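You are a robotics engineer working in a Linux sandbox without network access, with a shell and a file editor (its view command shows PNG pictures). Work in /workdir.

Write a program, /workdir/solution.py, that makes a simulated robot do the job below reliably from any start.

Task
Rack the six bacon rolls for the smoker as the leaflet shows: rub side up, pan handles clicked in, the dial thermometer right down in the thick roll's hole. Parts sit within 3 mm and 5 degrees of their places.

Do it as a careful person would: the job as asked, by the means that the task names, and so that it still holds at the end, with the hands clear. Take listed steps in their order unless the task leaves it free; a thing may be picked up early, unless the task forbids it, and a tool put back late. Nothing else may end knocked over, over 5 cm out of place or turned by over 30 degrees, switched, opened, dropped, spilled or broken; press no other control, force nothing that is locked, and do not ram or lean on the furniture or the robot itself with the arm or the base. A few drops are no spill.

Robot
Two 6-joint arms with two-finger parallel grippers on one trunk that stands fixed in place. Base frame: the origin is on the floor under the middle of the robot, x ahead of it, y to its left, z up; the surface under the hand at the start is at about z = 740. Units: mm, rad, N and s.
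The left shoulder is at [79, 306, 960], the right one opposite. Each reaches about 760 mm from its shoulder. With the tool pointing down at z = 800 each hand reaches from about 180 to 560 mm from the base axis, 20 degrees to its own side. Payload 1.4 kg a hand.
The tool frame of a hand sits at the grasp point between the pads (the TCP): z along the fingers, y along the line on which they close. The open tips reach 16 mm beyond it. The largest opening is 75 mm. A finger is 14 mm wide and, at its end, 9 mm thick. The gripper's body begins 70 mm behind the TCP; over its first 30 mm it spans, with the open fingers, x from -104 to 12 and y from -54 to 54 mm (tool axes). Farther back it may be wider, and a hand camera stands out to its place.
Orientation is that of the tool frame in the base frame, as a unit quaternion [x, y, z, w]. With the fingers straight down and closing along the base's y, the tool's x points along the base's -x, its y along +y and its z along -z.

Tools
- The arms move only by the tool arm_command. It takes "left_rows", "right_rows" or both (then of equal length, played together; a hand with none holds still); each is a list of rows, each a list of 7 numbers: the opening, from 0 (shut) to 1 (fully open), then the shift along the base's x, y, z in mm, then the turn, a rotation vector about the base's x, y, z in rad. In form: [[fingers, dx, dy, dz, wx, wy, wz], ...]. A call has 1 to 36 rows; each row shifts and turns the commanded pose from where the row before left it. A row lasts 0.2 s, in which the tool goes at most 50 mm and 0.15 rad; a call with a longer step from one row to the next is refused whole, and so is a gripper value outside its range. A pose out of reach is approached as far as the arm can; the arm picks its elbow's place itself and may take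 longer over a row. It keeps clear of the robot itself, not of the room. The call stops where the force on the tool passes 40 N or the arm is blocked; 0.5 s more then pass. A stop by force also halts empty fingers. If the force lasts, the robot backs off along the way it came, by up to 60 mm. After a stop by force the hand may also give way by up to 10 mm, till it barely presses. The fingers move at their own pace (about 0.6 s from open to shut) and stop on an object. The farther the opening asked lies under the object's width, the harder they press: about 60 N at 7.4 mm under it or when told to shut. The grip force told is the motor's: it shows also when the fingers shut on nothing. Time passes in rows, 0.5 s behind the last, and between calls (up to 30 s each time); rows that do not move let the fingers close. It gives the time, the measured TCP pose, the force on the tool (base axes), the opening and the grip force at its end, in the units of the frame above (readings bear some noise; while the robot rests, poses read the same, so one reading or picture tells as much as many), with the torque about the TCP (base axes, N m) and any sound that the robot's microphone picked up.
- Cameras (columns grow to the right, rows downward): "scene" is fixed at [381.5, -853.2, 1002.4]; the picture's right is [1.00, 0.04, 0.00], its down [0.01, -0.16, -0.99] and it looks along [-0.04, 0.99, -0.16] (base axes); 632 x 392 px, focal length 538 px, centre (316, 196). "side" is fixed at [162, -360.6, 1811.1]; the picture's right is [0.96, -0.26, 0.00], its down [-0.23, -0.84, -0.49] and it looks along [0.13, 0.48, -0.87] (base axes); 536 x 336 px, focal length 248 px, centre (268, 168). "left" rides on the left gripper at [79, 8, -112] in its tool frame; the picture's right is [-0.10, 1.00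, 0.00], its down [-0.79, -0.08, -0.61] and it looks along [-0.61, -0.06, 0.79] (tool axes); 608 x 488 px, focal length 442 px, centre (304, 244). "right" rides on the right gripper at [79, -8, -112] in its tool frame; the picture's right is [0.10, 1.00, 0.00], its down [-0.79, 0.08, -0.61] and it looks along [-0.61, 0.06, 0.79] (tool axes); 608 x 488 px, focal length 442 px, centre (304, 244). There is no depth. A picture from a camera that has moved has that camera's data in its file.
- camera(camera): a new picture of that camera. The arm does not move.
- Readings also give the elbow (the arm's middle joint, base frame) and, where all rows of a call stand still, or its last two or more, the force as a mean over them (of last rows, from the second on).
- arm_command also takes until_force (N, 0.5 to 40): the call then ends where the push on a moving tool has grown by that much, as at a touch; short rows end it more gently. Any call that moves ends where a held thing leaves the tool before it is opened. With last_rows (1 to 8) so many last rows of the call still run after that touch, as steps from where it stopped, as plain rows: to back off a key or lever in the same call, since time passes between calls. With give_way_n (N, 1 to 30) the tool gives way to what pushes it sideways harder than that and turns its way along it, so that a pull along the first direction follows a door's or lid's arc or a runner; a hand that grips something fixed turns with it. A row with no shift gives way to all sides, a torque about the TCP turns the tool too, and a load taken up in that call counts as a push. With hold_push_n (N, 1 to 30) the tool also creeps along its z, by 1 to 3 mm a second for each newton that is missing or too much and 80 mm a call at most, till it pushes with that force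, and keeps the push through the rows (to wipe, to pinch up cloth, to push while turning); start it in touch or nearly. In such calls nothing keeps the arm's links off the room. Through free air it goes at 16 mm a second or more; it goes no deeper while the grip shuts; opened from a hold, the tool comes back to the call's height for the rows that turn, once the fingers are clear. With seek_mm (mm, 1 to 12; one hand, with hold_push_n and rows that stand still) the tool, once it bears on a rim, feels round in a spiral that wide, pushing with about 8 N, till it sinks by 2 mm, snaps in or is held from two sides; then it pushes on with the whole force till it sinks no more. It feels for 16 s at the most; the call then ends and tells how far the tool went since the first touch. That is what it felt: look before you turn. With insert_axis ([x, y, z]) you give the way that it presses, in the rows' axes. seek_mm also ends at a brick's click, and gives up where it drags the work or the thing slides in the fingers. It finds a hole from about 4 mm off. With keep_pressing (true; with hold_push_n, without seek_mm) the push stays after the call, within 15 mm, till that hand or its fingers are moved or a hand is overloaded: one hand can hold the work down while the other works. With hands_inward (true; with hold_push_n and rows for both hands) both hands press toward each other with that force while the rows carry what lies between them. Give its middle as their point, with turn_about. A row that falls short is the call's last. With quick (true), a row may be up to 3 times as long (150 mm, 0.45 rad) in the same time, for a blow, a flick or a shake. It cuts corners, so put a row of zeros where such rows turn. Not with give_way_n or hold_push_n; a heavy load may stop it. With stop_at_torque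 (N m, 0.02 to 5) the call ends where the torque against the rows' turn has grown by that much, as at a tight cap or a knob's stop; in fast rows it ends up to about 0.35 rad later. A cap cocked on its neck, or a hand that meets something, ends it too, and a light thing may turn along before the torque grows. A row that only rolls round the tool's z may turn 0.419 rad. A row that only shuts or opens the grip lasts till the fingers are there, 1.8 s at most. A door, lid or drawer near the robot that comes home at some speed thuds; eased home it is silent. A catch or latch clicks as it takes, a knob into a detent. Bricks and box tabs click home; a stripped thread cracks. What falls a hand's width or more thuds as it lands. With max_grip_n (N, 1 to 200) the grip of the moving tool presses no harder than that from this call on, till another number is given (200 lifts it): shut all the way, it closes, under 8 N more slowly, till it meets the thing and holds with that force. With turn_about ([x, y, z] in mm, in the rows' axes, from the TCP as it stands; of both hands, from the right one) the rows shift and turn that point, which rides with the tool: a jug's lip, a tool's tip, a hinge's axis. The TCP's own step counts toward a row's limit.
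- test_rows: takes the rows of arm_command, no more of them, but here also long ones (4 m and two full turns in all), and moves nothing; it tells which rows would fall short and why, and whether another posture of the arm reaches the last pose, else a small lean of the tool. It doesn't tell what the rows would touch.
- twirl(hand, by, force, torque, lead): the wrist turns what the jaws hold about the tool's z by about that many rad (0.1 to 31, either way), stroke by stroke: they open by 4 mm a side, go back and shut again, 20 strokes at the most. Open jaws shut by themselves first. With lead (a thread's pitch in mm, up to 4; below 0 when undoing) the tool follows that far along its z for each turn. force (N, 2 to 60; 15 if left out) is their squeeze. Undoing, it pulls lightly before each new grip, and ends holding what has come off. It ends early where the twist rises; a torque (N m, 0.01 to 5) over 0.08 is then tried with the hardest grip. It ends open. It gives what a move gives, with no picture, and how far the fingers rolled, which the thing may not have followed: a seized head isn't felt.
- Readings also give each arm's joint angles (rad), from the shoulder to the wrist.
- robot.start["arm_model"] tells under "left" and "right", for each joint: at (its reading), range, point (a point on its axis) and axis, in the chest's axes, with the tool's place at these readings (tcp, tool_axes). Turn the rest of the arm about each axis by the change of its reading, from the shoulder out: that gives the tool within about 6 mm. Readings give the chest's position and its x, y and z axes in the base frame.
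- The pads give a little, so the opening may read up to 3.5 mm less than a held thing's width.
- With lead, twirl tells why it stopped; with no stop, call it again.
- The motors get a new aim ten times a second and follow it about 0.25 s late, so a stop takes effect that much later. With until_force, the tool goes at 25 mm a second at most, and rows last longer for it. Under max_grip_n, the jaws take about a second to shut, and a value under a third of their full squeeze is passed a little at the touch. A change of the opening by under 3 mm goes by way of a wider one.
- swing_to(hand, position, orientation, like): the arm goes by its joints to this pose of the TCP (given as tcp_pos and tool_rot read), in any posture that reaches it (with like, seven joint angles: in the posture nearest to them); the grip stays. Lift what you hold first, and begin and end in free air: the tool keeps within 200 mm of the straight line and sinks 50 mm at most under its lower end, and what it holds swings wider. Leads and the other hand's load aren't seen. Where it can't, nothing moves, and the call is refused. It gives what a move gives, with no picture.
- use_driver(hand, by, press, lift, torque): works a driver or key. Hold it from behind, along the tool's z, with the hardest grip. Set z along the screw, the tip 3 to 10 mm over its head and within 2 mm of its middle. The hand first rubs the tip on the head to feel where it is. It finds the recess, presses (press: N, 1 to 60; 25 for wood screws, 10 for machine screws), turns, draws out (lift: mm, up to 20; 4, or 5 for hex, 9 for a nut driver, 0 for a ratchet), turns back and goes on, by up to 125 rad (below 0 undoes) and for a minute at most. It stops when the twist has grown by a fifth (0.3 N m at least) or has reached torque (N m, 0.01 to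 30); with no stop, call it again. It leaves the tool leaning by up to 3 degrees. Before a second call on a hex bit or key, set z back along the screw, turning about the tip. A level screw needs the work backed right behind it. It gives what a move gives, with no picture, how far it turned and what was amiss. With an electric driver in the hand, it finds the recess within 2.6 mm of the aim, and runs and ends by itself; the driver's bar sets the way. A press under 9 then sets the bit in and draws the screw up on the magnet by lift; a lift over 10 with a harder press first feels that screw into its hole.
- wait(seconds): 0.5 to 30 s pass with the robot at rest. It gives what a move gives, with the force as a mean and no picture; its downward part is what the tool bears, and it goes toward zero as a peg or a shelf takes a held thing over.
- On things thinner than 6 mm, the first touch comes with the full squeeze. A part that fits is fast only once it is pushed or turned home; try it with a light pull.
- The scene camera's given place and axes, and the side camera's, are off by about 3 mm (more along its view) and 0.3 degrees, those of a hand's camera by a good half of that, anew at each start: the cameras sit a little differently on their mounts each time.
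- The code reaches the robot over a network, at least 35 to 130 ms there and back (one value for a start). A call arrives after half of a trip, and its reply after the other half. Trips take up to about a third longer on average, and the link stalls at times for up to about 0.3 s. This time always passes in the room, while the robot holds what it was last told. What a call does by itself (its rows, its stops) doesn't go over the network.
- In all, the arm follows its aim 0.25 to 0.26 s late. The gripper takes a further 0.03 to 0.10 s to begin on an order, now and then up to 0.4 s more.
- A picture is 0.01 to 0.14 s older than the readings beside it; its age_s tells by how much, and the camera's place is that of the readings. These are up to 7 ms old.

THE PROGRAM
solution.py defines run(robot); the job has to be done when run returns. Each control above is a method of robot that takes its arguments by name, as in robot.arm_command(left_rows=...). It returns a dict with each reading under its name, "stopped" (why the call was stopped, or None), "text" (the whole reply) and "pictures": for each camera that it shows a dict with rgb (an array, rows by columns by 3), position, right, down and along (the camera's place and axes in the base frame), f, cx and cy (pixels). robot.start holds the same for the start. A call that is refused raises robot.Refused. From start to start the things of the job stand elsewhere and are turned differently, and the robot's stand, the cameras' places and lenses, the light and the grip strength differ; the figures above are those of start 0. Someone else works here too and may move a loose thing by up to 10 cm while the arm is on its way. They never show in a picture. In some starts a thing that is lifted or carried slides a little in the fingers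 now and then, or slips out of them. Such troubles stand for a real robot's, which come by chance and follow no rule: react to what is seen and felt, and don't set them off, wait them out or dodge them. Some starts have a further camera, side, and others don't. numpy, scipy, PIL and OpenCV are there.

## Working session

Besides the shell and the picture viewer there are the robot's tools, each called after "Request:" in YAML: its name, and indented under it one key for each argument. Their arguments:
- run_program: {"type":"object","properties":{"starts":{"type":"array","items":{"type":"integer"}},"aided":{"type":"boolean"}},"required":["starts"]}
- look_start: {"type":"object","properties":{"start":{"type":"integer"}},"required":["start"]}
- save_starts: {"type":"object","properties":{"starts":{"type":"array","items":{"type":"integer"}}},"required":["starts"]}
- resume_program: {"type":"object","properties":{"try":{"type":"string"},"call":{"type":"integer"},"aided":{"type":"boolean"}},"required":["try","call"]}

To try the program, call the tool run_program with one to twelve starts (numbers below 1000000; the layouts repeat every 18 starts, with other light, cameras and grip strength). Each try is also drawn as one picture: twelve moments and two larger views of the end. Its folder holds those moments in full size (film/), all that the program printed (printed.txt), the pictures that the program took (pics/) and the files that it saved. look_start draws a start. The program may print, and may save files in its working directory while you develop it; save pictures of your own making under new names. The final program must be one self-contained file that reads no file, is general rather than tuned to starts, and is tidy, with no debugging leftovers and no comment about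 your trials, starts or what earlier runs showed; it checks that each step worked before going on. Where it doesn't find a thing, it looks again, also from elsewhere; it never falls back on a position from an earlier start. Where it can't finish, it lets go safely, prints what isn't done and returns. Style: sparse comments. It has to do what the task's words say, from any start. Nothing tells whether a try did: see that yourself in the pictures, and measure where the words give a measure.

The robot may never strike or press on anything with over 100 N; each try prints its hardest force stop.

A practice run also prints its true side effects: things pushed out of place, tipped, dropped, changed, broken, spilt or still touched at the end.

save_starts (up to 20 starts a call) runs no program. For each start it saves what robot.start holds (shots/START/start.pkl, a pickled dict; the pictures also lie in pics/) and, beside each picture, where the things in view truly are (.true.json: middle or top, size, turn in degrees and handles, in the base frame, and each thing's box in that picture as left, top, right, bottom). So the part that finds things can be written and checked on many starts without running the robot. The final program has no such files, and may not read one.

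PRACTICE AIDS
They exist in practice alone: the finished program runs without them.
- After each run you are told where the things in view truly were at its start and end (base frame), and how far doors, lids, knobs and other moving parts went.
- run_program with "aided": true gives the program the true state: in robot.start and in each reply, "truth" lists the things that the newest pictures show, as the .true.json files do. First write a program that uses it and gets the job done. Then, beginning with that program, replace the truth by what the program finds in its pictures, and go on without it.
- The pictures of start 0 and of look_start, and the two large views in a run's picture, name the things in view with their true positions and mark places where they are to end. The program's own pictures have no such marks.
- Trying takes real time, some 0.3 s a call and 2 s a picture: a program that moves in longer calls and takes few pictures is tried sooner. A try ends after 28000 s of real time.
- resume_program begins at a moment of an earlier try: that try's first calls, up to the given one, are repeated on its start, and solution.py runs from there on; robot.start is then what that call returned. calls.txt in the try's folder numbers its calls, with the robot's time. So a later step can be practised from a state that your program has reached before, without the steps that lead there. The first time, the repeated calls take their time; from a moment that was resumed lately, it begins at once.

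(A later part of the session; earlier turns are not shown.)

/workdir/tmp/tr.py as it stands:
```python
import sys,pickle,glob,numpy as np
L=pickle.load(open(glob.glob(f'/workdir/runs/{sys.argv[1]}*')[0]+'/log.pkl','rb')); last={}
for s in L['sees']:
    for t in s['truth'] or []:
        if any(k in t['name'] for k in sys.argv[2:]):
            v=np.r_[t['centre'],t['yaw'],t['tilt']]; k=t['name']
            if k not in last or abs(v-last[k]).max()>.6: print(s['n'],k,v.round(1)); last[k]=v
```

Request:
run_program:
  starts: [106,108,109,110,111,112,113,114,115,116,117,124]
  aided: true

```text
start 106: the program ran to its end; ended at 776 s after 464 calls; force stops 0; side effects: none; picture: runs/035_start106/film.png
truly, at the start (base frame, mm): blue drip pan middle [515.0, 92.0, 755.0], turned -90.0 degrees; wire cradle rack middle [415.0, -264.0, 763.0], turned -89.0 degrees; wire cradle rack middle [553.0, -262.0, 763.0], turned -89.0 degrees; slim bacon roll middle [397.0, 522.0, 767.0], turned 160.0 degrees; slim bacon roll middle [413.0, 392.0, 768.0], turned -90.0 degrees; slim bacon roll middle [420.0, 311.0, 768.0], turned -86.0 degrees; slim bacon roll middle [554.0, 317.0, 768.0], turned -89.0 degrees; slim bacon roll middle [552.0, 396.0, 768.0], turned -84.0 degrees; thick bacon roll middle [619.0, 575.0, 767.0], turned -103.0 degrees; dial meat thermometer middle [654.0, 314.0, 798.0], turned -87.0 degrees; red pan handle middle [647.0, -185.0, 795.0], turned 1.0 degrees; red pan handle middle [650.0, -335.0, 795.0], turned 1.0 degrees; white meat board middle [515.0, 397.0, 780.0], turned -87.0 degrees; rack board middle [513.0, -262.0, 758.0], turned -89.0 degrees
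truly, at the end (base frame, mm): blue drip pan middle [515.0, 92.0, 755.0], turned -90.0 degrees; wire cradle rack middle [454.0, 93.0, 757.0], turned -90.0 degrees; wire cradle rack middle [576.0, 92.0, 757.0], turned 90.0 degrees; slim bacon roll middle [455.0, 170.0, 776.0], turned -90.0 degrees; slim bacon roll middle [576.0, 15.0, 776.0], turned -90.0 degrees; slim bacon roll middle [574.0, 169.0, 776.0], turned -90.0 degrees; slim bacon roll middle [575.0, 91.0, 776.0], turned -91.0 degrees; slim bacon roll middle [455.0, 15.0, 776.0], turned -90.0 degrees; thick bacon roll middle [455.0, 93.0, 781.0], turned -90.0 degrees; dial meat thermometer middle [454.0, 92.0, 810.0], turned 179.0 degrees; red pan handle middle [515.0, -47.0, 789.0], turned 90.0 degrees; red pan handle middle [515.0, 231.0, 789.0], turned 90.0 degrees; white meat board middle [515.0, 397.0, 780.0], turned -87.0 degrees; rack board middle [513.0, -262.0, 758.0], turned -89.0 degrees
near rack: it does not sit right

start 108: the program ran to its end; ended at 526 s after 297 calls; force stops 0; side effects: none; picture: runs/035_start108/film.png
truly, at the start (base frame, mm): blue drip pan middle [415.0, 92.0, 755.0], turned -90.0 degrees; wire cradle rack middle [322.0, -240.0, 763.0], turned -89.0 degrees; wire cradle rack middle [460.0, -237.0, 763.0], turned -89.0 degrees; slim bacon roll middle [339.0, 527.0, 766.0], turned -10.0 degrees; slim bacon roll middle [328.0, 392.0, 768.0], turned -93.0 degrees; slim bacon roll middle [331.0, 310.0, 768.0], turned -89.0 degrees; slim bacon roll middle [465.0, 310.0, 768.0], turned -92.0 degrees; slim bacon roll middle [467.0, 389.0, 768.0], turned -87.0 degrees; thick bacon roll middle [541.0, 547.0, 767.0], turned -78.0 degrees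; dial meat thermometer middle [565.0, 302.0, 798.0], turned -90.0 degrees; red pan handle middle [555.0, -160.0, 795.0], turned 1.0 degrees; red pan handle middle [558.0, -310.0, 795.0], turned 1.0 degrees; white meat board middle [430.0, 392.0, 780.0], turned -90.0 degrees; rack board middle [420.0, -238.0, 758.0], turned -89.0 degrees
truly, at the end (base frame, mm): blue drip pan middle [415.0, 92.0, 755.0], turned -90.0 degrees; wire cradle rack middle [475.0, 92.0, 757.0], turned -90.0 degrees; wire cradle rack middle [354.0, 94.0, 757.0], turned -90.0 degrees; slim bacon roll middle [476.0, 14.0, 776.0], turned -90.0 degrees; slim bacon roll middle [354.0, 16.0, 776.0], turned -90.0 degrees; slim bacon roll middle [475.0, 169.0, 776.0], turned -90.0 degrees; slim bacon roll middle [354.0, 169.0, 776.0], turned -90.0 degrees; slim bacon roll middle [474.0, 92.0, 776.0], turned -90.0 degrees; thick bacon roll middle [355.0, 92.0, 781.0], turned -92.0 degrees; dial meat thermometer middle [354.0, 91.0, 810.0], turned 162.0 degrees; red pan handle middle [415.0, -47.0, 789.0], turned 90.0 degrees; red pan handle middle [415.0, 231.0, 789.0], turned 90.0 degrees; white meat board middle [430.0, 392.0, 780.0], turned -90.0 degrees; rack board middle [420.0, -238.0, 758.0], turned -89.0 degrees

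start 109: the program ran to its end; ended at 522 s after 298 calls; force stops 0; side effects: none; picture: runs/035_start109/film.png
truly, at the start (base frame, mm): blue drip pan middle [415.0, 42.0, 755.0], turned -90.0 degrees; wire cradle rack middle [327.0, -275.0, 763.0], turned -90.0 degrees; wire cradle rack middle [465.0, -274.0, 763.0], turned -90.0 degrees; slim bacon roll middle [295.0, 459.0, 768.0], turned -79.0 degrees; slim bacon roll middle [328.0, 342.0, 768.0], turned -93.0 degrees; slim bacon roll middle [331.0, 260.0, 768.0], turned -89.0 degrees; slim bacon roll middle [465.0, 260.0, 768.0], turned -92.0 degrees; slim bacon roll middle [467.0, 339.0, 768.0], turned -87.0 degrees; thick bacon roll middle [488.0, 501.0, 767.0], turned -64.0 degrees; dial meat thermometer middle [565.0, 252.0, 798.0], turned -90.0 degrees; red pan handle middle [561.0, -198.0, 795.0], turned 0.0 degrees; red pan handle middle [562.0, -348.0, 795.0], turned 0.0 degrees; rack board middle [425.0, -274.0, 758.0], turned -90.0 degrees; white meat board middle [430.0, 342.0, 780.0], turned -90.0 degrees
truly, at the end (base frame, mm): blue drip pan middle [415.0, 42.0, 755.0], turned -90.0 degrees; wire cradle rack middle [475.0, 44.0, 757.0], turned -90.0 degrees; wire cradle rack middle [354.0, 43.0, 757.0], turned -90.0 degrees; slim bacon roll middle [474.0, 44.0, 776.0], turned -90.0 degrees; slim bacon roll middle [475.0, 123.0, 776.0], turned -90.0 degrees; slim bacon roll middle [355.0, -34.0, 776.0], turned -90.0 degrees; slim bacon roll middle [355.0, 123.0, 776.0], turned -89.0 degrees; slim bacon roll middle [475.0, -35.0, 776.0], turned -90.0 degrees; thick bacon roll middle [354.0, 42.0, 781.0], turned -90.0 degrees; dial meat thermometer middle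 [353.0, 41.0, 810.0], turned -45.0 degrees; red pan handle middle [415.0, -97.0, 789.0], turned 90.0 degrees; red pan handle middle [415.0, 181.0, 789.0], turned 90.0 degrees; white meat board middle [430.0, 342.0, 780.0], turned -90.0 degrees; rack board middle [425.0, -274.0, 758.0], turned -90.0 degrees

start 110: the program ran to its end; ended at 563 s after 309 calls; force stops 0; side effects: none; picture: runs/035_start110/film.png
truly, at the start (base frame, mm): blue drip pan middle [365.0, 42.0, 755.0], turned -90.0 degrees; wire cradle rack middle [278.0, -297.0, 763.0], turned -90.0 degrees; wire cradle rack middle [416.0, -296.0, 763.0], turned -90.0 degrees; slim bacon roll middle [265.0, 459.0, 768.0], turned -144.0 degrees; slim bacon roll middle [280.0, 342.0, 768.0], turned -93.0 degrees; slim bacon roll middle [283.0, 260.0, 768.0], turned -89.0 degrees; slim bacon roll middle [417.0, 261.0, 768.0], turned -92.0 degrees; slim bacon roll middle [419.0, 340.0, 768.0], turned -87.0 degrees; thick bacon roll middle [463.0, 483.0, 770.0], turned -174.0 degrees; dial meat thermometer middle [517.0, 253.0, 798.0], turned -90.0 degrees; red pan handle middle [512.0, -220.0, 795.0], turned 0.0 degrees; red pan handle middle [513.0, -370.0, 795.0], turned 0.0 degrees; rack board middle [376.0, -296.0, 758.0], turned -90.0 degrees; white meat board middle [382.0, 343.0, 780.0], turned -90.0 degrees
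truly, at the end (base frame, mm): blue drip pan middle [365.0, 42.0, 755.0], turned -90.0 degrees; wire cradle rack middle [305.0, 42.0, 757.0], turned 90.0 degrees; wire cradle rack middle [426.0, 41.0, 757.0], turned -90.0 degrees; slim bacon roll middle [305.0, 121.0, 776.0], turned -90.0 degrees; slim bacon roll middle [426.0, 119.0, 776.0], turned -90.0 degrees; slim bacon roll middle [427.0, 43.0, 776.0], turned -90.0 degrees; slim bacon roll middle [305.0, -36.0, 776.0], turned -90.0 degrees; slim bacon roll middle [427.0, -37.0, 776.0], turned -90.0 degrees; thick bacon roll middle [305.0, 43.0, 781.0], turned -90.0 degrees; dial meat thermometer middle [306.0, 42.0, 810.0], turned -158.0 degrees; red pan handle middle [365.0, -97.0, 789.0], turned 90.0 degrees; red pan handle middle [365.0, 181.0, 789.0], turned 90.0 degrees; white meat board middle [382.0, 343.0, 780.0], turned -90.0 degrees; rack board middle [376.0, -296.0, 758.0], turned -90.0 degrees
near right roll: the slim roll slipped out
thick roll: the thick roll slipped out

start 111: the program ran to its end; ended at 969 s after 516 calls; force stops 0; side effects: none; picture: runs/035_start111/film.png
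truly, at the start (base frame, mm): blue drip pan middle [315.0, 42.0, 755.0], turned -90.0 degrees; wire cradle rack middle [230.0, -267.0, 763.0], turned -89.0 degrees; wire cradle rack middle [368.0, -265.0, 763.0], turned -89.0 degrees; slim bacon roll middle [229.0, 455.0, 768.0], turned -12.0 degrees; slim bacon roll middle [208.0, 348.0, 768.0], turned -95.0 degrees; slim bacon roll middle [208.0, 266.0, 768.0], turned -91.0 degrees; slim bacon roll middle [342.0, 262.0, 768.0], turned -94.0 degrees; slim bacon roll middle [347.0, 341.0, 768.0], turned -89.0 degrees; thick bacon roll middle [353.0, 423.0, 773.0], turned -93.0 degrees; dial meat thermometer middle [442.0, 250.0, 798.0], turned -92.0 degrees; red pan handle middle [463.0, -189.0, 795.0], turned 1.0 degrees; red pan handle middle [465.0, -339.0, 795.0], turned 1.0 degrees; white meat board middle [310.0, 345.0, 780.0], turned -92.0 degrees; rack board middle [328.0, -266.0, 758.0], turned -89.0 degrees
truly, at the end (base frame, mm): blue drip pan middle [315.0, 42.0, 755.0], turned -90.0 degrees; wire cradle rack middle [256.0, 42.0, 757.0], turned -90.0 degrees; wire cradle rack middle [376.0, 41.0, 757.0], turned -90.0 degrees; slim bacon roll middle [376.0, -35.0, 776.0], turned -90.0 degrees; slim bacon roll middle [255.0, 121.0, 776.0], turned -90.0 degrees; slim bacon roll middle [256.0, -36.0, 776.0], turned -90.0 degrees; slim bacon roll middle [377.0, 42.0, 776.0], turned -90.0 degrees; slim bacon roll middle [176.0, 355.0, 768.0], turned 167.0 degrees; thick bacon roll middle [353.0, 423.0, 773.0], turned -93.0 degrees; dial meat thermometer middle [443.0, 251.0, 798.0], turned -103.0 degrees; red pan handle middle [463.0, -189.0, 795.0], turned 1.0 degrees; red pan handle middle [465.0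, -339.0, 795.0], turned 1.0 degrees; white meat board middle [310.0, 345.0, 780.0], turned -92.0 degrees; rack board middle [328.0, -266.0, 758.0], turned -89.0 degrees
far right roll: the slim roll slipped out
near right roll: the slim roll is gone
near right roll: the slim roll is gone
near right roll: the slim roll is gone
near right roll: the slim roll slipped out
near left roll: the slim roll slipped out
far rack: it is out of place
far right roll: it is out of place
far rack: the meat board has moved
far rack: the hand does not get there
far rack: the hand does not get there
far rack: the hand does not get there
far rack: the hand does not get there
far rack: the hand does not get there
far rack: the hand does not get there
far rack: the slim roll slipped out
far left roll: found no way to take the slim roll
far left roll: found no way to take the slim roll
far left roll: found no way to take the slim roll
far left roll: found no way to take the slim roll
Stopped: too many tries. Not done: far left roll, thick roll, thermometer, left handle, right handle

start 112: the program ran to its end; ended at 546 s after 305 calls; force stops 0; side effects: none; picture: runs/035_start112/film.png
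truly, at the start (base frame, mm): blue drip pan middle [365.0, 42.0, 755.0], turned -90.0 degrees; wire cradle rack middle [279.0, -311.0, 763.0], turned -89.0 degrees; wire cradle rack middle [417.0, -308.0, 763.0], turned -89.0 degrees; slim bacon roll middle [285.0, 416.0, 768.0], turned -70.0 degrees; slim bacon roll middle [276.0, 342.0, 768.0], turned -92.0 degrees; slim bacon roll middle [281.0, 260.0, 768.0], turned -88.0 degrees; slim bacon roll middle [415.0, 262.0, 768.0], turned -91.0 degrees; slim bacon roll middle [415.0, 341.0, 768.0], turned -86.0 degrees; thick bacon roll middle [417.0, 424.0, 773.0], turned -90.0 degrees; dial meat thermometer middle [515.0, 256.0, 798.0], turned -89.0 degrees; red pan handle middle [511.0, -230.0, 795.0], turned 1.0 degrees; red pan handle middle [515.0, -380.0, 795.0], turned 1.0 degrees; rack board middle [377.0, -309.0, 758.0], turned -89.0 degrees; white meat board middle [378.0, 344.0, 780.0], turned -89.0 degrees
truly, at the end (base frame, mm): blue drip pan middle [365.0, 42.0, 755.0], turned -90.0 degrees; wire cradle rack middle [427.0, 43.0, 757.0], turned -90.0 degrees; wire cradle rack middle [305.0, 43.0, 757.0], turned 90.0 degrees; slim bacon roll middle [425.0, 122.0, 776.0], turned -90.0 degrees; slim bacon roll middle [426.0, -34.0, 776.0], turned -89.0 degrees; slim bacon roll middle [305.0, -34.0, 776.0], turned -90.0 degrees; slim bacon roll middle [304.0, 122.0, 776.0], turned -90.0 degrees; slim bacon roll middle [427.0, 42.0, 776.0], turned -90.0 degrees; thick bacon roll middle [304.0, 43.0, 781.0], turned -90.0 degrees; dial meat thermometer middle [305.0, 42.0, 810.0], turned -148.0 degrees; red pan handle middle [365.0, -97.0, 789.0], turned 90.0 degrees; red pan handle middle [365.0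, 181.0, 789.0], turned 89.0 degrees; white meat board middle [378.0, 344.0, 780.0], turned -89.0 degrees; rack board middle [377.0, -309.0, 758.0], turned -89.0 degrees
near rack: the rack is gone
far middle roll: it does not sit right

start 113: the program ran to its end; ended at 599 s after 337 calls; force stops 0; side effects: none; picture: runs/035_start113/film.png
truly, at the start (base frame, mm): blue drip pan middle [365.0, -58.0, 755.0], turned -90.0 degrees; wire cradle rack middle [279.0, -406.0, 763.0], turned -88.0 degrees; wire cradle rack middle [416.0, -401.0, 763.0], turned -88.0 degrees; slim bacon roll middle [298.0, 426.0, 764.0], turned -43.0 degrees; slim bacon roll middle [306.0, 281.0, 768.0], turned -93.0 degrees; slim bacon roll middle [308.0, 199.0, 768.0], turned -89.0 degrees; slim bacon roll middle [442.0, 198.0, 768.0], turned -92.0 degrees; slim bacon roll middle [445.0, 277.0, 768.0], turned -87.0 degrees; thick bacon roll middle [493.0, 426.0, 769.0], turned 125.0 degrees; dial meat thermometer middle [542.0, 189.0, 798.0], turned -90.0 degrees; red pan handle middle [510.0, -323.0, 795.0], turned 2.0 degrees; red pan handle middle [515.0, -473.0, 795.0], turned 2.0 degrees; rack board middle [376.0, -403.0, 758.0], turned -88.0 degrees; white meat board middle [408.0, 280.0, 780.0], turned -90.0 degrees
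truly, at the end (base frame, mm): blue drip pan middle [365.0, -58.0, 755.0], turned -90.0 degrees; wire cradle rack middle [426.0, -58.0, 757.0], turned 90.0 degrees; wire cradle rack middle [305.0, -57.0, 757.0], turned -90.0 degrees; slim bacon roll middle [305.0, 20.0, 776.0], turned -90.0 degrees; slim bacon roll middle [425.0, 20.0, 776.0], turned -90.0 degrees; slim bacon roll middle [425.0, -56.0, 776.0], turned -90.0 degrees; slim bacon roll middle [306.0, -135.0, 776.0], turned -90.0 degrees; slim bacon roll middle [426.0, -136.0, 776.0], turned -90.0 degrees; thick bacon roll middle [306.0, -58.0, 781.0], turned -90.0 degrees; dial meat thermometer middle [305.0, -57.0, 810.0], turned -82.0 degrees; red pan handle middle [365.0, 81.0, 789.0], turned -90.0 degrees; red pan handle middle [365.0, -197.0, 789.0], turned -90.0 degrees; rack board middle [376.0, -403.0, 758.0], turned -88.0 degrees; white meat board middle [408.0, 280.0, 780.0], turned -90.0 degrees
thick roll: the thick roll slipped out

start 114: the program ran to its end; ended at 526 s after 327 calls; force stops 0; side effects: none; picture: runs/035_start114/film.png
truly, at the start (base frame, mm): blue drip pan middle [415.0, 92.0, 755.0], turned -90.0 degrees; wire cradle rack middle [319.0, -214.0, 763.0], turned -94.0 degrees; wire cradle rack middle [457.0, -223.0, 763.0], turned -94.0 degrees; slim bacon roll middle [330.0, 492.0, 768.0], turned -91.0 degrees; slim bacon roll middle [324.0, 410.0, 768.0], turned -96.0 degrees; slim bacon roll middle [323.0, 328.0, 768.0], turned -92.0 degrees; slim bacon roll middle [457.0, 322.0, 768.0], turned -95.0 degrees; slim bacon roll middle [463.0, 401.0, 768.0], turned -90.0 degrees; thick bacon roll middle [518.0, 523.0, 773.0], turned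 -4.0 degrees; dial meat thermometer middle [557.0, 310.0, 798.0], turned -93.0 degrees; red pan handle middle [558.0, -154.0, 795.0], turned -4.0 degrees; red pan handle middle [548.0, -304.0, 795.0], turned -4.0 degrees; rack board middle [417.0, -220.0, 758.0], turned -94.0 degrees; white meat board middle [426.0, 406.0, 780.0], turned -93.0 degrees
truly, at the end (base frame, mm): blue drip pan middle [415.0, 92.0, 755.0], turned -90.0 degrees; wire cradle rack middle [475.0, 93.0, 757.0], turned -90.0 degrees; wire cradle rack middle [355.0, 94.0, 757.0], turned -90.0 degrees; slim bacon roll middle [476.0, 94.0, 776.0], turned -89.0 degrees; slim bacon roll middle [476.0, 170.0, 776.0], turned -90.0 degrees; slim bacon roll middle [355.0, 17.0, 776.0], turned -90.0 degrees; slim bacon roll middle [355.0, 170.0, 776.0], turned -90.0 degrees; slim bacon roll middle [476.0, 15.0, 776.0], turned -90.0 degrees; thick bacon roll middle [356.0, 94.0, 781.0], turned -90.0 degrees; dial meat thermometer middle [355.0, 95.0, 810.0], turned -48.0 degrees; red pan handle middle [415.0, -47.0, 789.0], turned 90.0 degrees; red pan handle middle [415.0, 231.0, 789.0], turned 90.0 degrees; white meat board middle [426.0, 406.0, 780.0], turned -93.0 degrees; rack board middle [417.0, -220.0, 758.0], turned -94.0 degrees
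thick roll: the thick roll slipped out

start 115: the program ran to its end; ended at 532 s after 292 calls; force stops 0; side effects: none; picture: runs/035_start115/film.png
truly, at the start (base frame, mm): blue drip pan middle [365.0, -58.0, 755.0], turned -90.0 degrees; wire cradle rack middle [271.0, -401.0, 763.0], turned -90.0 degrees; wire cradle rack middle [409.0, -401.0, 763.0], turned -90.0 degrees; slim bacon roll middle [279.0, 406.0, 766.0], turned -179.0 degrees; slim bacon roll middle [262.0, 268.0, 768.0], turned -91.0 degrees; slim bacon roll middle [268.0, 186.0, 768.0], turned -87.0 degrees; slim bacon roll middle [402.0, 191.0, 768.0], turned -90.0 degrees; slim bacon roll middle [401.0, 270.0, 768.0], turned -85.0 degrees; thick bacon roll middle [401.0, 353.0, 773.0], turned -89.0 degrees; dial meat thermometer middle [502.0, 187.0, 798.0], turned -88.0 degrees; red pan handle middle [506.0, -327.0, 795.0], turned 0.0 degrees; red pan handle middle [505.0, -477.0, 795.0], turned 0.0 degrees; rack board middle [369.0, -401.0, 758.0], turned -90.0 degrees; white meat board middle [364.0, 272.0, 780.0], turned -88.0 degrees
truly, at the end (base frame, mm): blue drip pan middle [365.0, -58.0, 755.0], turned -90.0 degrees; wire cradle rack middle [424.0, -57.0, 757.0], turned 90.0 degrees; wire cradle rack middle [304.0, -58.0, 757.0], turned -90.0 degrees; slim bacon roll middle [304.0, 19.0, 776.0], turned -90.0 degrees; slim bacon roll middle [425.0, 20.0, 776.0], turned -90.0 degrees; slim bacon roll middle [423.0, -135.0, 776.0], turned -90.0 degrees; slim bacon roll middle [306.0, -135.0, 776.0], turned -89.0 degrees; slim bacon roll middle [424.0, -57.0, 776.0], turned -90.0 degrees; thick bacon roll middle [304.0, -58.0, 781.0], turned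 -90.0 degrees; dial meat thermometer middle [303.0, -59.0, 810.0], turned 137.0 degrees; red pan handle middle [365.0, 81.0, 789.0], turned -90.0 degrees; red pan handle middle [365.0, -197.0, 789.0], turned 90.0 degrees; rack board middle [369.0, -401.0, 758.0], turned -90.0 degrees; white meat board middle [364.0, 272.0, 780.0], turned -88.0 degrees

start 116: the program ran to its end; ended at 480 s after 281 calls; force stops 0; side effects: none; picture: runs/035_start116/film.png
truly, at the start (base frame, mm): blue drip pan middle [465.0, -8.0, 755.0], turned -90.0 degrees; wire cradle rack middle [367.0, -349.0, 763.0], turned -88.0 degrees; wire cradle rack middle [504.0, -344.0, 763.0], turned -88.0 degrees; slim bacon roll middle [349.0, 398.0, 768.0], turned -94.0 degrees; slim bacon roll middle [355.0, 301.0, 768.0], turned -93.0 degrees; slim bacon roll middle [358.0, 219.0, 768.0], turned -89.0 degrees; slim bacon roll middle [492.0, 218.0, 768.0], turned -92.0 degrees; slim bacon roll middle [494.0, 297.0, 768.0], turned -87.0 degrees; thick bacon roll middle [538.0, 448.0, 769.0], turned -31.0 degrees; dial meat thermometer middle [592.0, 210.0, 798.0], turned -90.0 degrees; red pan handle middle [598.0, -267.0, 795.0], turned 2.0 degrees; red pan handle middle [603.0, -416.0, 795.0], turned 2.0 degrees; rack board middle [464.0, -346.0, 758.0], turned -88.0 degrees; white meat board middle [457.0, 300.0, 780.0], turned -90.0 degrees
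truly, at the end (base frame, mm): blue drip pan middle [465.0, -8.0, 755.0], turned -90.0 degrees; wire cradle rack middle [525.0, -7.0, 757.0], turned 90.0 degrees; wire cradle rack middle [404.0, -9.0, 757.0], turned -90.0 degrees; slim bacon roll middle [525.0, -7.0, 776.0], turned -90.0 degrees; slim bacon roll middle [526.0, 69.0, 776.0], turned -90.0 degrees; slim bacon roll middle [404.0, -86.0, 776.0], turned -90.0 degrees; slim bacon roll middle [525.0, -84.0, 776.0], turned -89.0 degrees; slim bacon roll middle [404.0, 71.0, 776.0], turned -90.0 degrees; thick bacon roll middle [404.0, -8.0, 781.0], turned -90.0 degrees; dial meat thermometer middle [403.0, -7.0, 810.0], turned -60.0 degrees; red pan handle middle [465.0, -147.0, 789.0], turned 90.0 degrees; red pan handle middle [465.0, 131.0, 789.0], turned 90.0 degrees; rack board middle [464.0, -346.0, 758.0], turned -88.0 degrees; white meat board middle [457.0, 300.0, 780.0], turned -90.0 degrees; smoker lid middle [61.0, 799.0, 872.0], turned to -0.0 degrees (shut 0.0, open 102.0)
truly, parts that move: smoker lid turns from 0 (shut) to 102 (open) degrees: -0 at the start, -0 to -0 on the way, -0 at the end; brown takeout box right inner wall turns from 90 (shut) to 0 (open) degrees: 0 at the start, 0 to 0 on the way, 0 at the end; brown takeout box front wall turns from 90 (shut) to 0 (open) degrees: 0 at the start, 0 to 0 on the way, 0 at the end; brown takeout box left front ear turns from 90 (shut) to 0 (open) degrees: -0 at the start, -0 to -0 on the way, -0 at the end; brown takeout box left inner wall turns from 90 (shut) to 0 (open) degrees: 0 at the start, 0 to 0 on the way, 0 at the end

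start 117: the program ran to its end; ended at 558 s after 317 calls; force stops 0; side effects: none; picture: runs/035_start117/film.png
truly, at the start (base frame, mm): blue drip pan middle [465.0, -8.0, 755.0], turned -90.0 degrees; wire cradle rack middle [374.0, -340.0, 763.0], turned -93.0 degrees; wire cradle rack middle [511.0, -347.0, 763.0], turned -93.0 degrees; slim bacon roll middle [383.0, 428.0, 765.0], turned 124.0 degrees; slim bacon roll middle [378.0, 292.0, 768.0], turned -93.0 degrees; slim bacon roll middle [381.0, 210.0, 768.0], turned -89.0 degrees; slim bacon roll middle [515.0, 210.0, 768.0], turned -92.0 degrees; slim bacon roll middle [517.0, 289.0, 768.0], turned -87.0 degrees; thick bacon roll middle [520.0, 372.0, 773.0], turned -91.0 degrees; dial meat thermometer middle [615.0, 202.0, 798.0], turned -90.0 degrees; red pan handle middle [611.0, -277.0, 795.0], turned -3.0 degrees; red pan handle middle [604.0, -426.0, 795.0], turned -3.0 degrees; white meat board middle [480.0, 292.0, 780.0], turned -90.0 degrees
truly, at the end (base frame, mm): blue drip pan middle [465.0, -8.0, 755.0], turned -90.0 degrees; wire cradle rack middle [525.0, -9.0, 757.0], turned 90.0 degrees; wire cradle rack middle [405.0, -8.0, 757.0], turned 90.0 degrees; slim bacon roll middle [405.0, 70.0, 776.0], turned -90.0 degrees; slim bacon roll middle [405.0, -85.0, 776.0], turned -90.0 degrees; slim bacon roll middle [526.0, -87.0, 776.0], turned -90.0 degrees; slim bacon roll middle [525.0, 70.0, 776.0], turned -89.0 degrees; slim bacon roll middle [524.0, -10.0, 776.0], turned -91.0 degrees; thick bacon roll middle [404.0, -8.0, 781.0], turned -90.0 degrees; dial meat thermometer middle [403.0, -10.0, 810.0], turned -45.0 degrees; red pan handle middle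 [465.0, -147.0, 789.0], turned 90.0 degrees; red pan handle middle [465.0, 131.0, 789.0], turned 90.0 degrees; rack board middle [471.0, -345.0, 758.0], turned -93.0 degrees; white meat board middle [480.0, 292.0, 780.0], turned -90.0 degrees; smoker lid middle [61.0, 799.0, 872.0], turned to -0.0 degrees (shut 0.0, open 102.0)
truly, parts that move: smoker lid turns from 0 (shut) to 102 (open) degrees: -0 at the start, -0 to -0 on the way, -0 at the end; brown takeout box left front ear turns from 90 (shut) to 0 (open) degrees: -0 at the start, -0 to -0 on the way, -0 at the end; brown takeout box left outer wall turns from 90 (shut) to 0 (open) degrees: 0 at the start, 0 to 0 on the way, 0 at the end
far right roll: it does not sit right

start 124: the program ran to its end; ended at 741 s after 445 calls; force stops 0; side effects: none; picture: runs/035_start124/film.png
truly, at the start (base frame, mm): blue drip pan middle [515.0, 92.0, 755.0], turned -90.0 degrees; wire cradle rack middle [415.0, -264.0, 763.0], turned -89.0 degrees; wire cradle rack middle [553.0, -262.0, 763.0], turned -89.0 degrees; slim bacon roll middle [397.0, 522.0, 767.0], turned 160.0 degrees; slim bacon roll middle [413.0, 392.0, 768.0], turned -90.0 degrees; slim bacon roll middle [420.0, 311.0, 768.0], turned -86.0 degrees; slim bacon roll middle [554.0, 317.0, 768.0], turned -89.0 degrees; slim bacon roll middle [552.0, 396.0, 768.0], turned -84.0 degrees; thick bacon roll middle [619.0, 575.0, 767.0], turned -103.0 degrees; dial meat thermometer middle [654.0, 314.0, 798.0], turned -87.0 degrees; red pan handle middle [647.0, -185.0, 795.0], turned 1.0 degrees; red pan handle middle [650.0, -335.0, 795.0], turned 1.0 degrees; white meat board middle [515.0, 397.0, 780.0],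 turned -87.0 degrees; rack board middle [513.0, -262.0, 758.0], turned -89.0 degrees
truly, at the end (base frame, mm): blue drip pan middle [515.0, 92.0, 755.0], turned -90.0 degrees; wire cradle rack middle [455.0, 92.0, 757.0], turned -90.0 degrees; wire cradle rack middle [574.0, 91.0, 757.0], turned -90.0 degrees; slim bacon roll middle [454.0, 170.0, 776.0], turned -90.0 degrees; slim bacon roll middle [575.0, 169.0, 776.0], turned -90.0 degrees; slim bacon roll middle [574.0, 93.0, 776.0], turned -90.0 degrees; slim bacon roll middle [455.0, 14.0, 776.0], turned -90.0 degrees; slim bacon roll middle [574.0, 14.0, 776.0], turned -90.0 degrees; thick bacon roll middle [455.0, 93.0, 781.0], turned -90.0 degrees; dial meat thermometer middle [456.0, 94.0, 810.0], turned -46.0 degrees; red pan handle middle [515.0, -47.0, 789.0], turned 90.0 degrees; red pan handle middle [515.0, 231.0, 789.0], turned 90.0 degrees; white meat board middle [515.0, 397.0, 780.0], turned -87.0 degrees; rack board middle [513.0, -262.0, 758.0], turned -89.0 degrees
truly, parts that move: brown takeout box right inner wall turns from 90 (shut) to 0 (open) degrees: 0 at the start, 0 to 0 on the way, 0 at the end; brown takeout box right front ear turns from 90 (shut) to 0 (open) degrees: -0 at the start, -0 to -0 on the way, -0 at the end; brown takeout box front wall turns from 90 (shut) to 0 (open) degrees: 0 at the start, 0 to 0 on the way, 0 at the end; brown takeout box right outer wall turns from 90 (shut) to 0 (open) degrees: 0 at the start, 0 to 0 on the way, 0 at the end
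far rack: the rack has moved
```

```bash
cd /workdir && cp -r src tmp/src_035; grep -c "ARM LOOS" runs/035*/notes.txt | tr '\n' ' '; grep -n -E "^(WORK_ON|PICK|PUT|MISHAP|LOCATE|INSPECT|  =>|   #)" runs/035_start111/notes.txt | cut -c1-190 | sed -n '9,125p'
```

```text
runs/035_start106/notes.txt:1 runs/035_start108/notes.txt:0 runs/035_start109/notes.txt:0 runs/035_start110/notes.txt:0 runs/035_start111/notes.txt:0 runs/035_start112/notes.txt:0 runs/035_start113/notes.txt:0 runs/035_start114/notes.txt:0 runs/035_start115/notes.txt:0 runs/035_start116/notes.txt:0 runs/035_start117/notes.txt:0 runs/035_start124/notes.txt:0 59:INSPECT far rack
62:WORK_ON far right roll
63:PICK slim0 left w=43 at [355.8 338.1 767. ] z=[0.12, 0.0, -0.99] y=[-0.0, 1.0, 0.0]
68:PUT slim0 w=42.3 final=True at [378.6 -40.4 776. ] z=[0.13, -0.01, -0.99] intool [-0.3 -0.5 11.7]
69:   #108 stopped in row 7 (left hand): the held thing left the tool; the commanded pose is now the measured one F [0.2, 0.0, -0.2]
70:MISHAP the slim roll slipped out
71:  => off [-42.1 341.1 112.2   0.2   0.5   1. ]
73:WORK_ON far right roll
74:LOCATE slim0
76:PICK slim1 left w=43 at [350.2 258.5 766.7] z=[0.49, -0.05, -0.87] y=[0.09, 1.0, -0.01]
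81:PUT slim1 w=42.2 final=True at [380.1 -41.4 776. ] z=[0.49, -0.02, -0.87] intool [-0.3  0.  10.9]
93:  => off [-1.5 -1.   0.1  1.   0.7 -0.3]
94:WORK_ON far middle roll
95:PICK slim0 left w=43 at [351.5 332.9 767.5] z=[-0.01, -0.0, -1.0] y=[-0.05, 1.0, -0.0]
100:PUT slim0 w=42.2 final=True at [382.   35.8 775.9] z=[-0.01, 0.0, -1.0] intool [-0.1 -0.6  9.8]
107:  => off [ 0.6  0.6  0.2 -0.3 -0.  -0.4]
108:WORK_ON far left roll
109:PICK slim3 left w=43 at [242.1 450.4 768.2] z=[-0.14, 0.02, -0.99] y=[-0.96, 0.23, 0.14]
114:PUT slim3 w=41.6 final=True at [384.9 112.2 775.8] z=[0.0, 0.14, -0.99] intool [ 0.5 -1.1  9.2]
121:  => off [0.2 0.1 0.2 0.6 0.1 0.3]
122:WORK_ON near right roll
123:PICK slim4 left w=43 at [220.4 261.5 767.8] z=[-0.12, -0.01, -0.99] y=[0.04, 1.0, -0.02]
127:MISHAP the slim roll is gone
129:WORK_ON near right roll
130:LOCATE slim4
133:PICK slim2 left w=43 at [222.  343.4 767.9] z=[-0.15, -0.01, -0.99] y=[0.11, 0.99, -0.03]
137:MISHAP the slim roll is gone
139:WORK_ON near right roll
140:LOCATE slim2
143:PICK slim2 left w=43 at [222.1 343.8 766.5] z=[0.01, -0.14, -0.99] y=[0.12, 0.98, -0.14]
145:LOCATE slim2
147:   #198 left hand out of reach, approached as far as the arm can: row 2 (row 2: the arm would meet the robot's body; short by 16.0 mm and 0.0 rad) F [0.3, -0.3, -0.5]
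153:MISHAP the slim roll is gone
155:WORK_ON near right roll
156:LOCATE slim2
159:PICK slim4 left w=43 at [220.9 261.2 766.4] z=[-0.28, -0.04, -0.96] y=[0.04, 1.0, -0.06]
164:PUT slim4 w=42.2 final=True at [263.5 -43.  776.3] z=[-0.26, 0.04, -0.96] intool [-0.2 -1.5 10.1]
165:   #223 stopped in row 9 (left hand): the held thing left the tool; the commanded pose is now the measured one F [-0.4, 0.8, 0.8]
166:MISHAP the slim roll slipped out
167:  => off [ 14.3 184.7  64.   -2.1  -0.1  -1.1]
169:WORK_ON near right roll
170:LOCATE slim4
176:PICK slim4 left w=43 at [245.8 244.1 768.2] z=[-0.01, 0.11, -0.99] y=[0.04, 0.99, 0.11]
181:PUT slim4 w=42.1 final=True at [267.3 -41.4 776.3] z=[-0.01, 0.12, -0.99] intool [ 0.5 -0.6 10. ]
188:  => off [ 1.1  0.4  0.2 -0.2 -0.1 -0.2]
189:WORK_ON near left roll
190:PICK slim2 left w=43 at [224.6 344.6 767.3] z=[-0.36, 0.13, -0.92] y=[0.12, 0.99, 0.1]
194:   #263 stopped in row 7 (left hand): the held thing left the tool; the commanded pose is now the measured one F [-0.2, 0.8, 0.3]
195:MISHAP the slim roll slipped out
197:WORK_ON near left roll
198:LOCATE slim2
201:PICK slim2 left w=43 at [231.1 346.  767.2] z=[-0.38, -0.13, -0.92] y=[0.11, 0.98, -0.19]
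206:PUT slim2 w=41.9 final=True at [270.4 117.3 776.1] z=[-0.38, -0.11, -0.92] intool [ 1.  -0.9 10.7]
213:  => off [ 0.3  0.9  0.2  0.4  0.1 -0.2]
214:INSPECT far right roll
221:WORK_ON far rack
222:PICK slim1 left w=43 at [388.6 -44.8 775.7] z=[0.48, -0.02, -0.88] y=[0.02, 1.0, -0.01]
227:PUT slim1 w=42.5 final=False at [385.4 308.  768.1] z=[0.49, -0.03, -0.87] intool [-1.1 -0.7 11.4]
234:  => off [-3.2 -0.   0.7 -0.1  0.3  0.1]
235:WORK_ON far rack
236:PICK slim3 left w=43 at [391.4 113.7 775.5] z=[-0.02, 0.14, -0.99] y=[0.0, 0.99, 0.14]
241:PUT slim3 w=42.0 final=False at [279.9 282.6 768.3] z=[0.12, -0.01, -0.99] intool [ 0.3 -0.3 11.1]
249:  => off [-0.7  0.5  1.8 -1.5  0.1 -0.3]
250:WORK_ON far rack
251:PICK slim0 left w=43 at [391.3  35.9 775.4] z=[-0.01, 0.12, -0.99] y=[0.02, 0.99, 0.12]
256:PUT slim0 w=41.8 final=False at [226.5 405.2 768.3] z=[-0.08, 0.09, -0.99] intool [ 0.4 -0.5 10.5]
258:MISHAP the meat board has moved
259:  => off [ 4.6 -1.9 43.1 -3.  14.2  1.3]
261:WORK_ON far rack
266:PUT slim0 w=41.8 final=False at [227.5 405.  768.4] z=[-0.29, 0.08, -0.95] intool [-0.8 -0.5 11.6]
267:   #366 left hand out of reach, approached as far as the arm can: row 18 (row 18: the arm would meet the robot's body; short by 5.0 mm and 0.052 rad) F [1.1, 0.4, -1.7]
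269:   #368 left hand out of reach, approached as far as the arm can: row 1 (row 1: the arm would meet the robot's body; short by 5.0 mm and 0.0 rad) F [0.1, 0.0, -2.0]
271:   #369 left hand out of reach, approached as far as the arm can: row 1 (row 1: the arm would meet the robot's body; short by 4.0 mm and 0.0 rad) F [0.6, -0.9, -0.4]
273:MISHAP the hand does not get there
274:  => off [-0.3 -6.  82.6 -0.   0.7 -2.9]
276:WORK_ON far rack
277:PUT slim0 w=41.8 final=False at [227.4 405.1 768.4] z=[-0.29, 0.07, -0.96] intool [-1.2 -0.5 11.5]
278:   #372 left hand out of reach, approached as far as the arm can: row 6 (row 6: the arm would meet the robot's body; short by 6.0 mm and 0.0 rad) F [1.3, 0.6, -0.6]
280:   #374 left hand out of reach, approached as far as the arm can: row 1 (row 1: the arm would meet the robot's body; short by 3.0 mm and 0.0 rad) F [-0.7, 0.1, -1.4]
282:   #375 left hand out of reach, approached as far as the arm can: row 1 (row 1: the arm would meet the robot's body; short by 4.0 mm and 0.0 rad) F [-0.5, -0.9, -1.2]
284:MISHAP the hand does not get there
285:  => off [-0.7 -0.3 71.9 -0.4 -0.6 -0. ]
287:WORK_ON far rack
288:PUT slim0 w=41.3 final=False at [227.4 405.1 768.4] z=[-0.29, 0.07, -0.96] intool [ 0.6 -0.4 16.7]
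290:   #380 left hand out of reach, approached as far as the arm can: row 2 (row 2: the arm would meet the robot's body; short by 7.0 mm and 0.0 rad) F [-0.3, 0.0, -1.1]
292:   #381 left hand out of reach, approached as far as the arm can: row 1 (row 1: the arm would meet the robot's body; short by 4.0 mm and 0.0 rad) F [-1.1, -0.8, -1.5]
294:MISHAP the hand does not get there
295:  => off [-0.4  3.2 66.6 -0.6  0.5  0.5]
297:WORK_ON far rack
298:PUT slim0 w=41.2 final=False at [227.4 405.1 768.4] z=[-0.3, 0.07, -0.95] intool [ 2.  -0.4 20. ]
300:   #386 left hand out of reach, approached as far as the arm can: row 2 (row 2: the arm would meet the robot's body; short by 5.0 mm and 0.0 rad) F [-0.3, -0.7, -0.9]
302:   #387 left hand out of reach, approached as far as the arm can: row 1 (row 1: the arm would meet the robot's body; short by 3.0 mm and 0.0 rad) F [1.7, 1.1, -0.7]
304:MISHAP the hand does not get there
305:  => off [ 1.3 -0.5 65.2 -0.2  0.   0.2]
307:WORK_ON far rack
308:PUT slim0 w=41.2 final=False at [227.4 405.1 768.4] z=[-0.3, 0.07, -0.95] intool [ 1.9 -0.4 20.3]
310:   #392 left hand out of reach, approached as far as the arm can: row 2 (row 2: the arm would meet the robot's body; short by 3.0 mm and 0.0 rad) F [0.4, -0.2, -1.2]
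312:   #393 left hand out of reach, approached as far as the arm can: row 1 (row 1: the arm would meet the robot's body; short by 4.0 mm and 0.0 rad) F [-0.3, 0.1, -1.6]
314:MISHAP the hand does not get there
315:  => off [-0.3  1.1 63.9  0.2 -0.1 -0. ]
317:WORK_ON far rack
322:PUT slim0 w=41.2 final=False at [227.9 405.3 768.4] z=[-0.3, 0.07, -0.95] intool [ 1.9 -0.5 20.6]
324:   #408 left hand out of reach, approached as far as the arm can: row 2 (row 2: the arm would meet the robot's body; short by 5.0 mm and 0.0 rad) F [0.2, 0.5, -1.2]
326:   #409 left hand out of reach, approached as far as the arm can: row 1 (row 1: the arm would meet the robot's body; short by 4.0 mm and 0.0 rad) F [-0.1, 1.0, -0.9]
328:MISHAP the hand does not get there
329:  => off [ 1.3 -1.8 64.4 -0.5  0.1  0. ]
331:WORK_ON far rack
332:PUT slim0 w=41.2 final=False at [227.9 405.3 768.4] z=[-0.3, 0.07, -0.95] intool [ 1.8 -0.5 20.6]
334:LOCATE meatB
335:   #414 stopped in row 11 (left hand): the held thing left the tool; the commanded pose is now the measured one F [1.0, 0.0, 0.4]
336:MISHAP the slim roll slipped out
337:  => off [-102.8    1.1  122.3    0.6   12.5  -44.1]
339:WORK_ON far rack
340:LOCATE slim0
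345:PICK rack0 right w=58 at [394.5  33.5 743.9] z=[-0.01, -0.0, -1.0] y=[-1.0, 0.01, 0.01]
350:PUT rack0 w=57.1 final=True at [393.9  37.8 743.7] z=[-0.01, -0.0, -1.0] intool [-0.5 -0.  20.9]
365:  => off [ 0.5 -1.   0.2 -0.1  0.2  0.1]
```

```bash
cd /workdir && sed -n '123,128p;133,138p;143,154p;214,221p' runs/035_start111/notes.txt | cut -c1-330; python tmp/tr.py 035_start111 "wire cradle rack" "blue drip pan"| cut -c1-100 | tail -12; sed -n '196,208p' src/a_base.py;  sed -n '/^WORK_ON far left/,$p' runs/035_start111/notes.txt | tail -22 | cut -c1-200
```

```text
PICK slim4 left w=43 at [220.4 261.5 767.8] z=[-0.12, -0.01, -0.99] y=[0.04, 1.0, -0.02]
 #173 l 0.8s pan 0.77/0.1, slim2 0.80/0.8, meatB 0.91/0.2, slim4 0.70/1.0**, rack1 0.96/0.2
 #175 l 0.9s pan 0.96/0.1, slim2 0.68/0.8**
 #177 l 1.1s slim2!! 0.37/0.5**, slim4!! 0.34/1.0**
MISHAP the slim roll is gone
BACK_OFF 
PICK slim2 left w=43 at [222.  343.4 767.9] z=[-0.15, -0.01, -0.99] y=[0.11, 0.99, -0.03]
 #184 l 0.6s pan 0.73/0.2, slim2 0.80/0.9, slim4 0.68/0.9**
 #186 l 0.8s 
 #188 l 0.9s slim2!! 0.44/1.0**, slim4!! 0.40/0.6**
MISHAP the slim roll is gone
BACK_OFF 
PICK slim2 left w=43 at [222.1 343.8 766.5] z=[0.01, -0.14, -0.99] y=[0.12, 0.98, -0.14]
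 #195 l 0.9s pan 0.67/0.2, slim3 0.80/0.5, meatB 0.89/0.1, slim4!! 0.35/0.9**
LOCATE slim2
 #197 l 0.5s thick 0.85/0.2, slim2!! 0.43/1.0** (-0.0,1.1,-1.4;-0,1), meatB 0.91/0.4, rack1 0.91/0.2
   #198 left hand out of reach, approached as far as the arm can: row 2 (row 2: the arm would meet the robot's body; short by 16.0 mm and 0.0 rad) F [0.3, -0.3, -0.5]
 #199 l 0.5s thick 0.85/0.3, slim2!! 0.40/1.0** (-0.0,1.1,-1.4;-0,1), meatB 0.95/0.5, rack1 0.93/0.3
 #201 l 5.0s pan 0.76/0.2, slim0 0.80/0.3, slim3 0.84/0.7, meatB 0.93/0.5, rack0 0.95/0.1 (0.5,1.5,0.5;0,0), rack1 0.98/0.2
 #203 l 2.3s thick 0.90/0.4, slim4 0.80/1.0** (-0.4,0.4,-1.3;-0,3), slim2 0.83/0.9* (-0.6,1.1,-1.9;-0,2)
 #205 l 0.9s pan 0.70/0.2, slim3 0.79/0.5, meatB 0.89/0.1, slim4!! 0.35/0.9** (-0.4,0.4,-1.3;-0,3)
 #207 l 0.4s slim2!! 0.27/1.0** (-0.6,1.1,-1.9;-0,2)
MISHAP the slim roll is gone
BACK_OFF 
INSPECT far right roll
 #290 l 0.8s pan 0.80/0.6**, slim0 0.86/1.0, slim1 0.87/0.7, slim2 0.87/0.9, slim3 0.90/0.6, meatB 0.94/0.4, ther 0.89/0.6, slim4 0.85/0.9, rack0 0.97/0.4, rack1 0.95/0.6
 #293 r 1.3s pan 0.91/0.7**, slim0 0.72/0.8**, slim1 0.75/0.7**, slim2 0.71/0.7**, slim3 0.76/0.9, rack0 0.92/0.3, rack1 0.89/0.5
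 #295 r 0.5s pan 0.92/0.5, slim0 0.90/1.0, slim1 0.90/0.7, slim2 0.85/0.2, slim3 0.88/0.7, meatB 0.95/0.2, ther 0.89/0.3, rack0 0.91/0.5, handle1 0.87/0.2
 #297 r 1.7s pan 0.88/0.7**, slim0 0.72/1.0**, slim1 0.72/1.0**, slim3 0.68/0.6**, meatB 1.00/0.2, rack0 0.92/0.4, rack1 0.90/0.3
 #299 r 1.3s pan 0.90/0.4, slim1 0.72/1.0**, slim2 0.69/0.6**, slim3 0.68/0.3, rack0 0.91/0.4, rack1 0.94/0.4
 #301 r 1.0s pan 0.80/0.2, slim0 0.76/0.7, slim1 0.80/1.0, slim2 0.78/0.6**, slim3 0.75/0.4, slim4 0.73/0.9**, rack0 0.97/0.3, rack1 0.96/0.4
WORK_ON far rack
503 wire cradle rack [256.  42. 757. -90.   0.]
503 wire cradle rack [376.  41. 757. -90.   0.]
505 wire cradle rack [256.  42. 757. -90.   0.]
505 wire cradle rack [376.  41. 757. -90.   0.]
508 wire cradle rack [256.  42. 757. -90.   0.]
508 wire cradle rack [376.  41. 757. -90.   0.]
510 wire cradle rack [256.  42. 757. -90.   0.]
510 wire cradle rack [376.  41. 757. -90.   0.]
512 wire cradle rack [256.  42. 757. -90.   0.]
512 wire cradle rack [376.  41. 757. -90.   0.]
514 wire cradle rack [256.  42. 757. -90.   0.]
514 wire cradle rack [376.  41. 757. -90.   0.]


def allowed(hand, q):
    """Whether hand and wrist keep off the trunk, and the wrist off the table's things."""
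    tools, points = forward(hand, q), hand_points(hand, 70)
    axes = rz(q[:, 0]) @ ry(q[:, 1:4].sum(1))
    wrist = apply(tools, -np.array([WRIST_TO_TCP]))
    wrist = np.hstack([wrist, wrist - 73.9 * axes[:, None, :3, 2]])
    out = (box_distance(wrist, TRUNK).min(1) > 62) & (wrist[:, 1, 2] > TABLE + 150)
    near = out & (tools[:, 0, 3] < 360)
    corners = points[ConvexHull(points).vertices]
    out[near] = box_distance(apply(tools[near], corners), TRUNK).min(1) > 21
    return out
MISHAP found no way to take the slim roll
BACK_OFF 
WORK_ON far left roll
LOCATE slim0
 #501 l 0.6s slim0 0.66/1.0** (1.2,2.0,1.2;180,-4), thick 0.87/0.7
MISHAP found no way to take the slim roll
BACK_OFF 
WORK_ON far left roll
 #503 l 1.1s pan 0.93/0.5**, slim0 0.66/1.0** (1.4,2.0,0.8;180,-4), slim1 0.83/0.6, slim2 0.82/0.5, slim3 0.85/1.0, slim4 0.84/0.6 (0.8,-1.4,1.5;0,6), rack0 0.97/0.7, rack1 0.97/0.5
 #505 l 0.8s pan 0.93/0.5**, slim1 0.91/0.7, slim2 0.85/0.4, slim3 0.85/0.8, slim4 0.82/0.8 (0.5,-1.2,1.4;-0,5), rack0 0.96/0.5, rack1 0.96/0.5
 #508 r 0.8s pan 0.94/0.5**, slim1 0.84/1.0, slim2 0.82/0.8, slim3 0.85/0.9, meatB 0.98/0.3, slim4 0.84/0.6 (0.5,-1.3,1.4;0,5), rack0 0.96/0.6, rack1 0.98/0.5
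 #510 r 1.2s pan 0.91/0.5, slim1 0.78/1.0, slim2 0.71/1.0**, slim3 0.75/0.5, slim4 0.67/0.9** (0.5,-1.1,1.2;0,5), rack0 0.96/0.5, rack1 0.94/0.5
LOCATE slim0
 #512 r 0.3s slim0 0.77/1.0 (1.0,2.1,0.6;180,-3), thick 0.82/0.9
MISHAP found no way to take the slim roll
BACK_OFF 
WORK_ON far left roll
LOCATE slim0
 #514 r 0.3s slim0 0.76/1.0 (1.0,2.2,0.6;180,-3), thick 0.82/0.9
MISHAP found no way to take the slim roll
BACK_OFF 
BACK_OFF 
```

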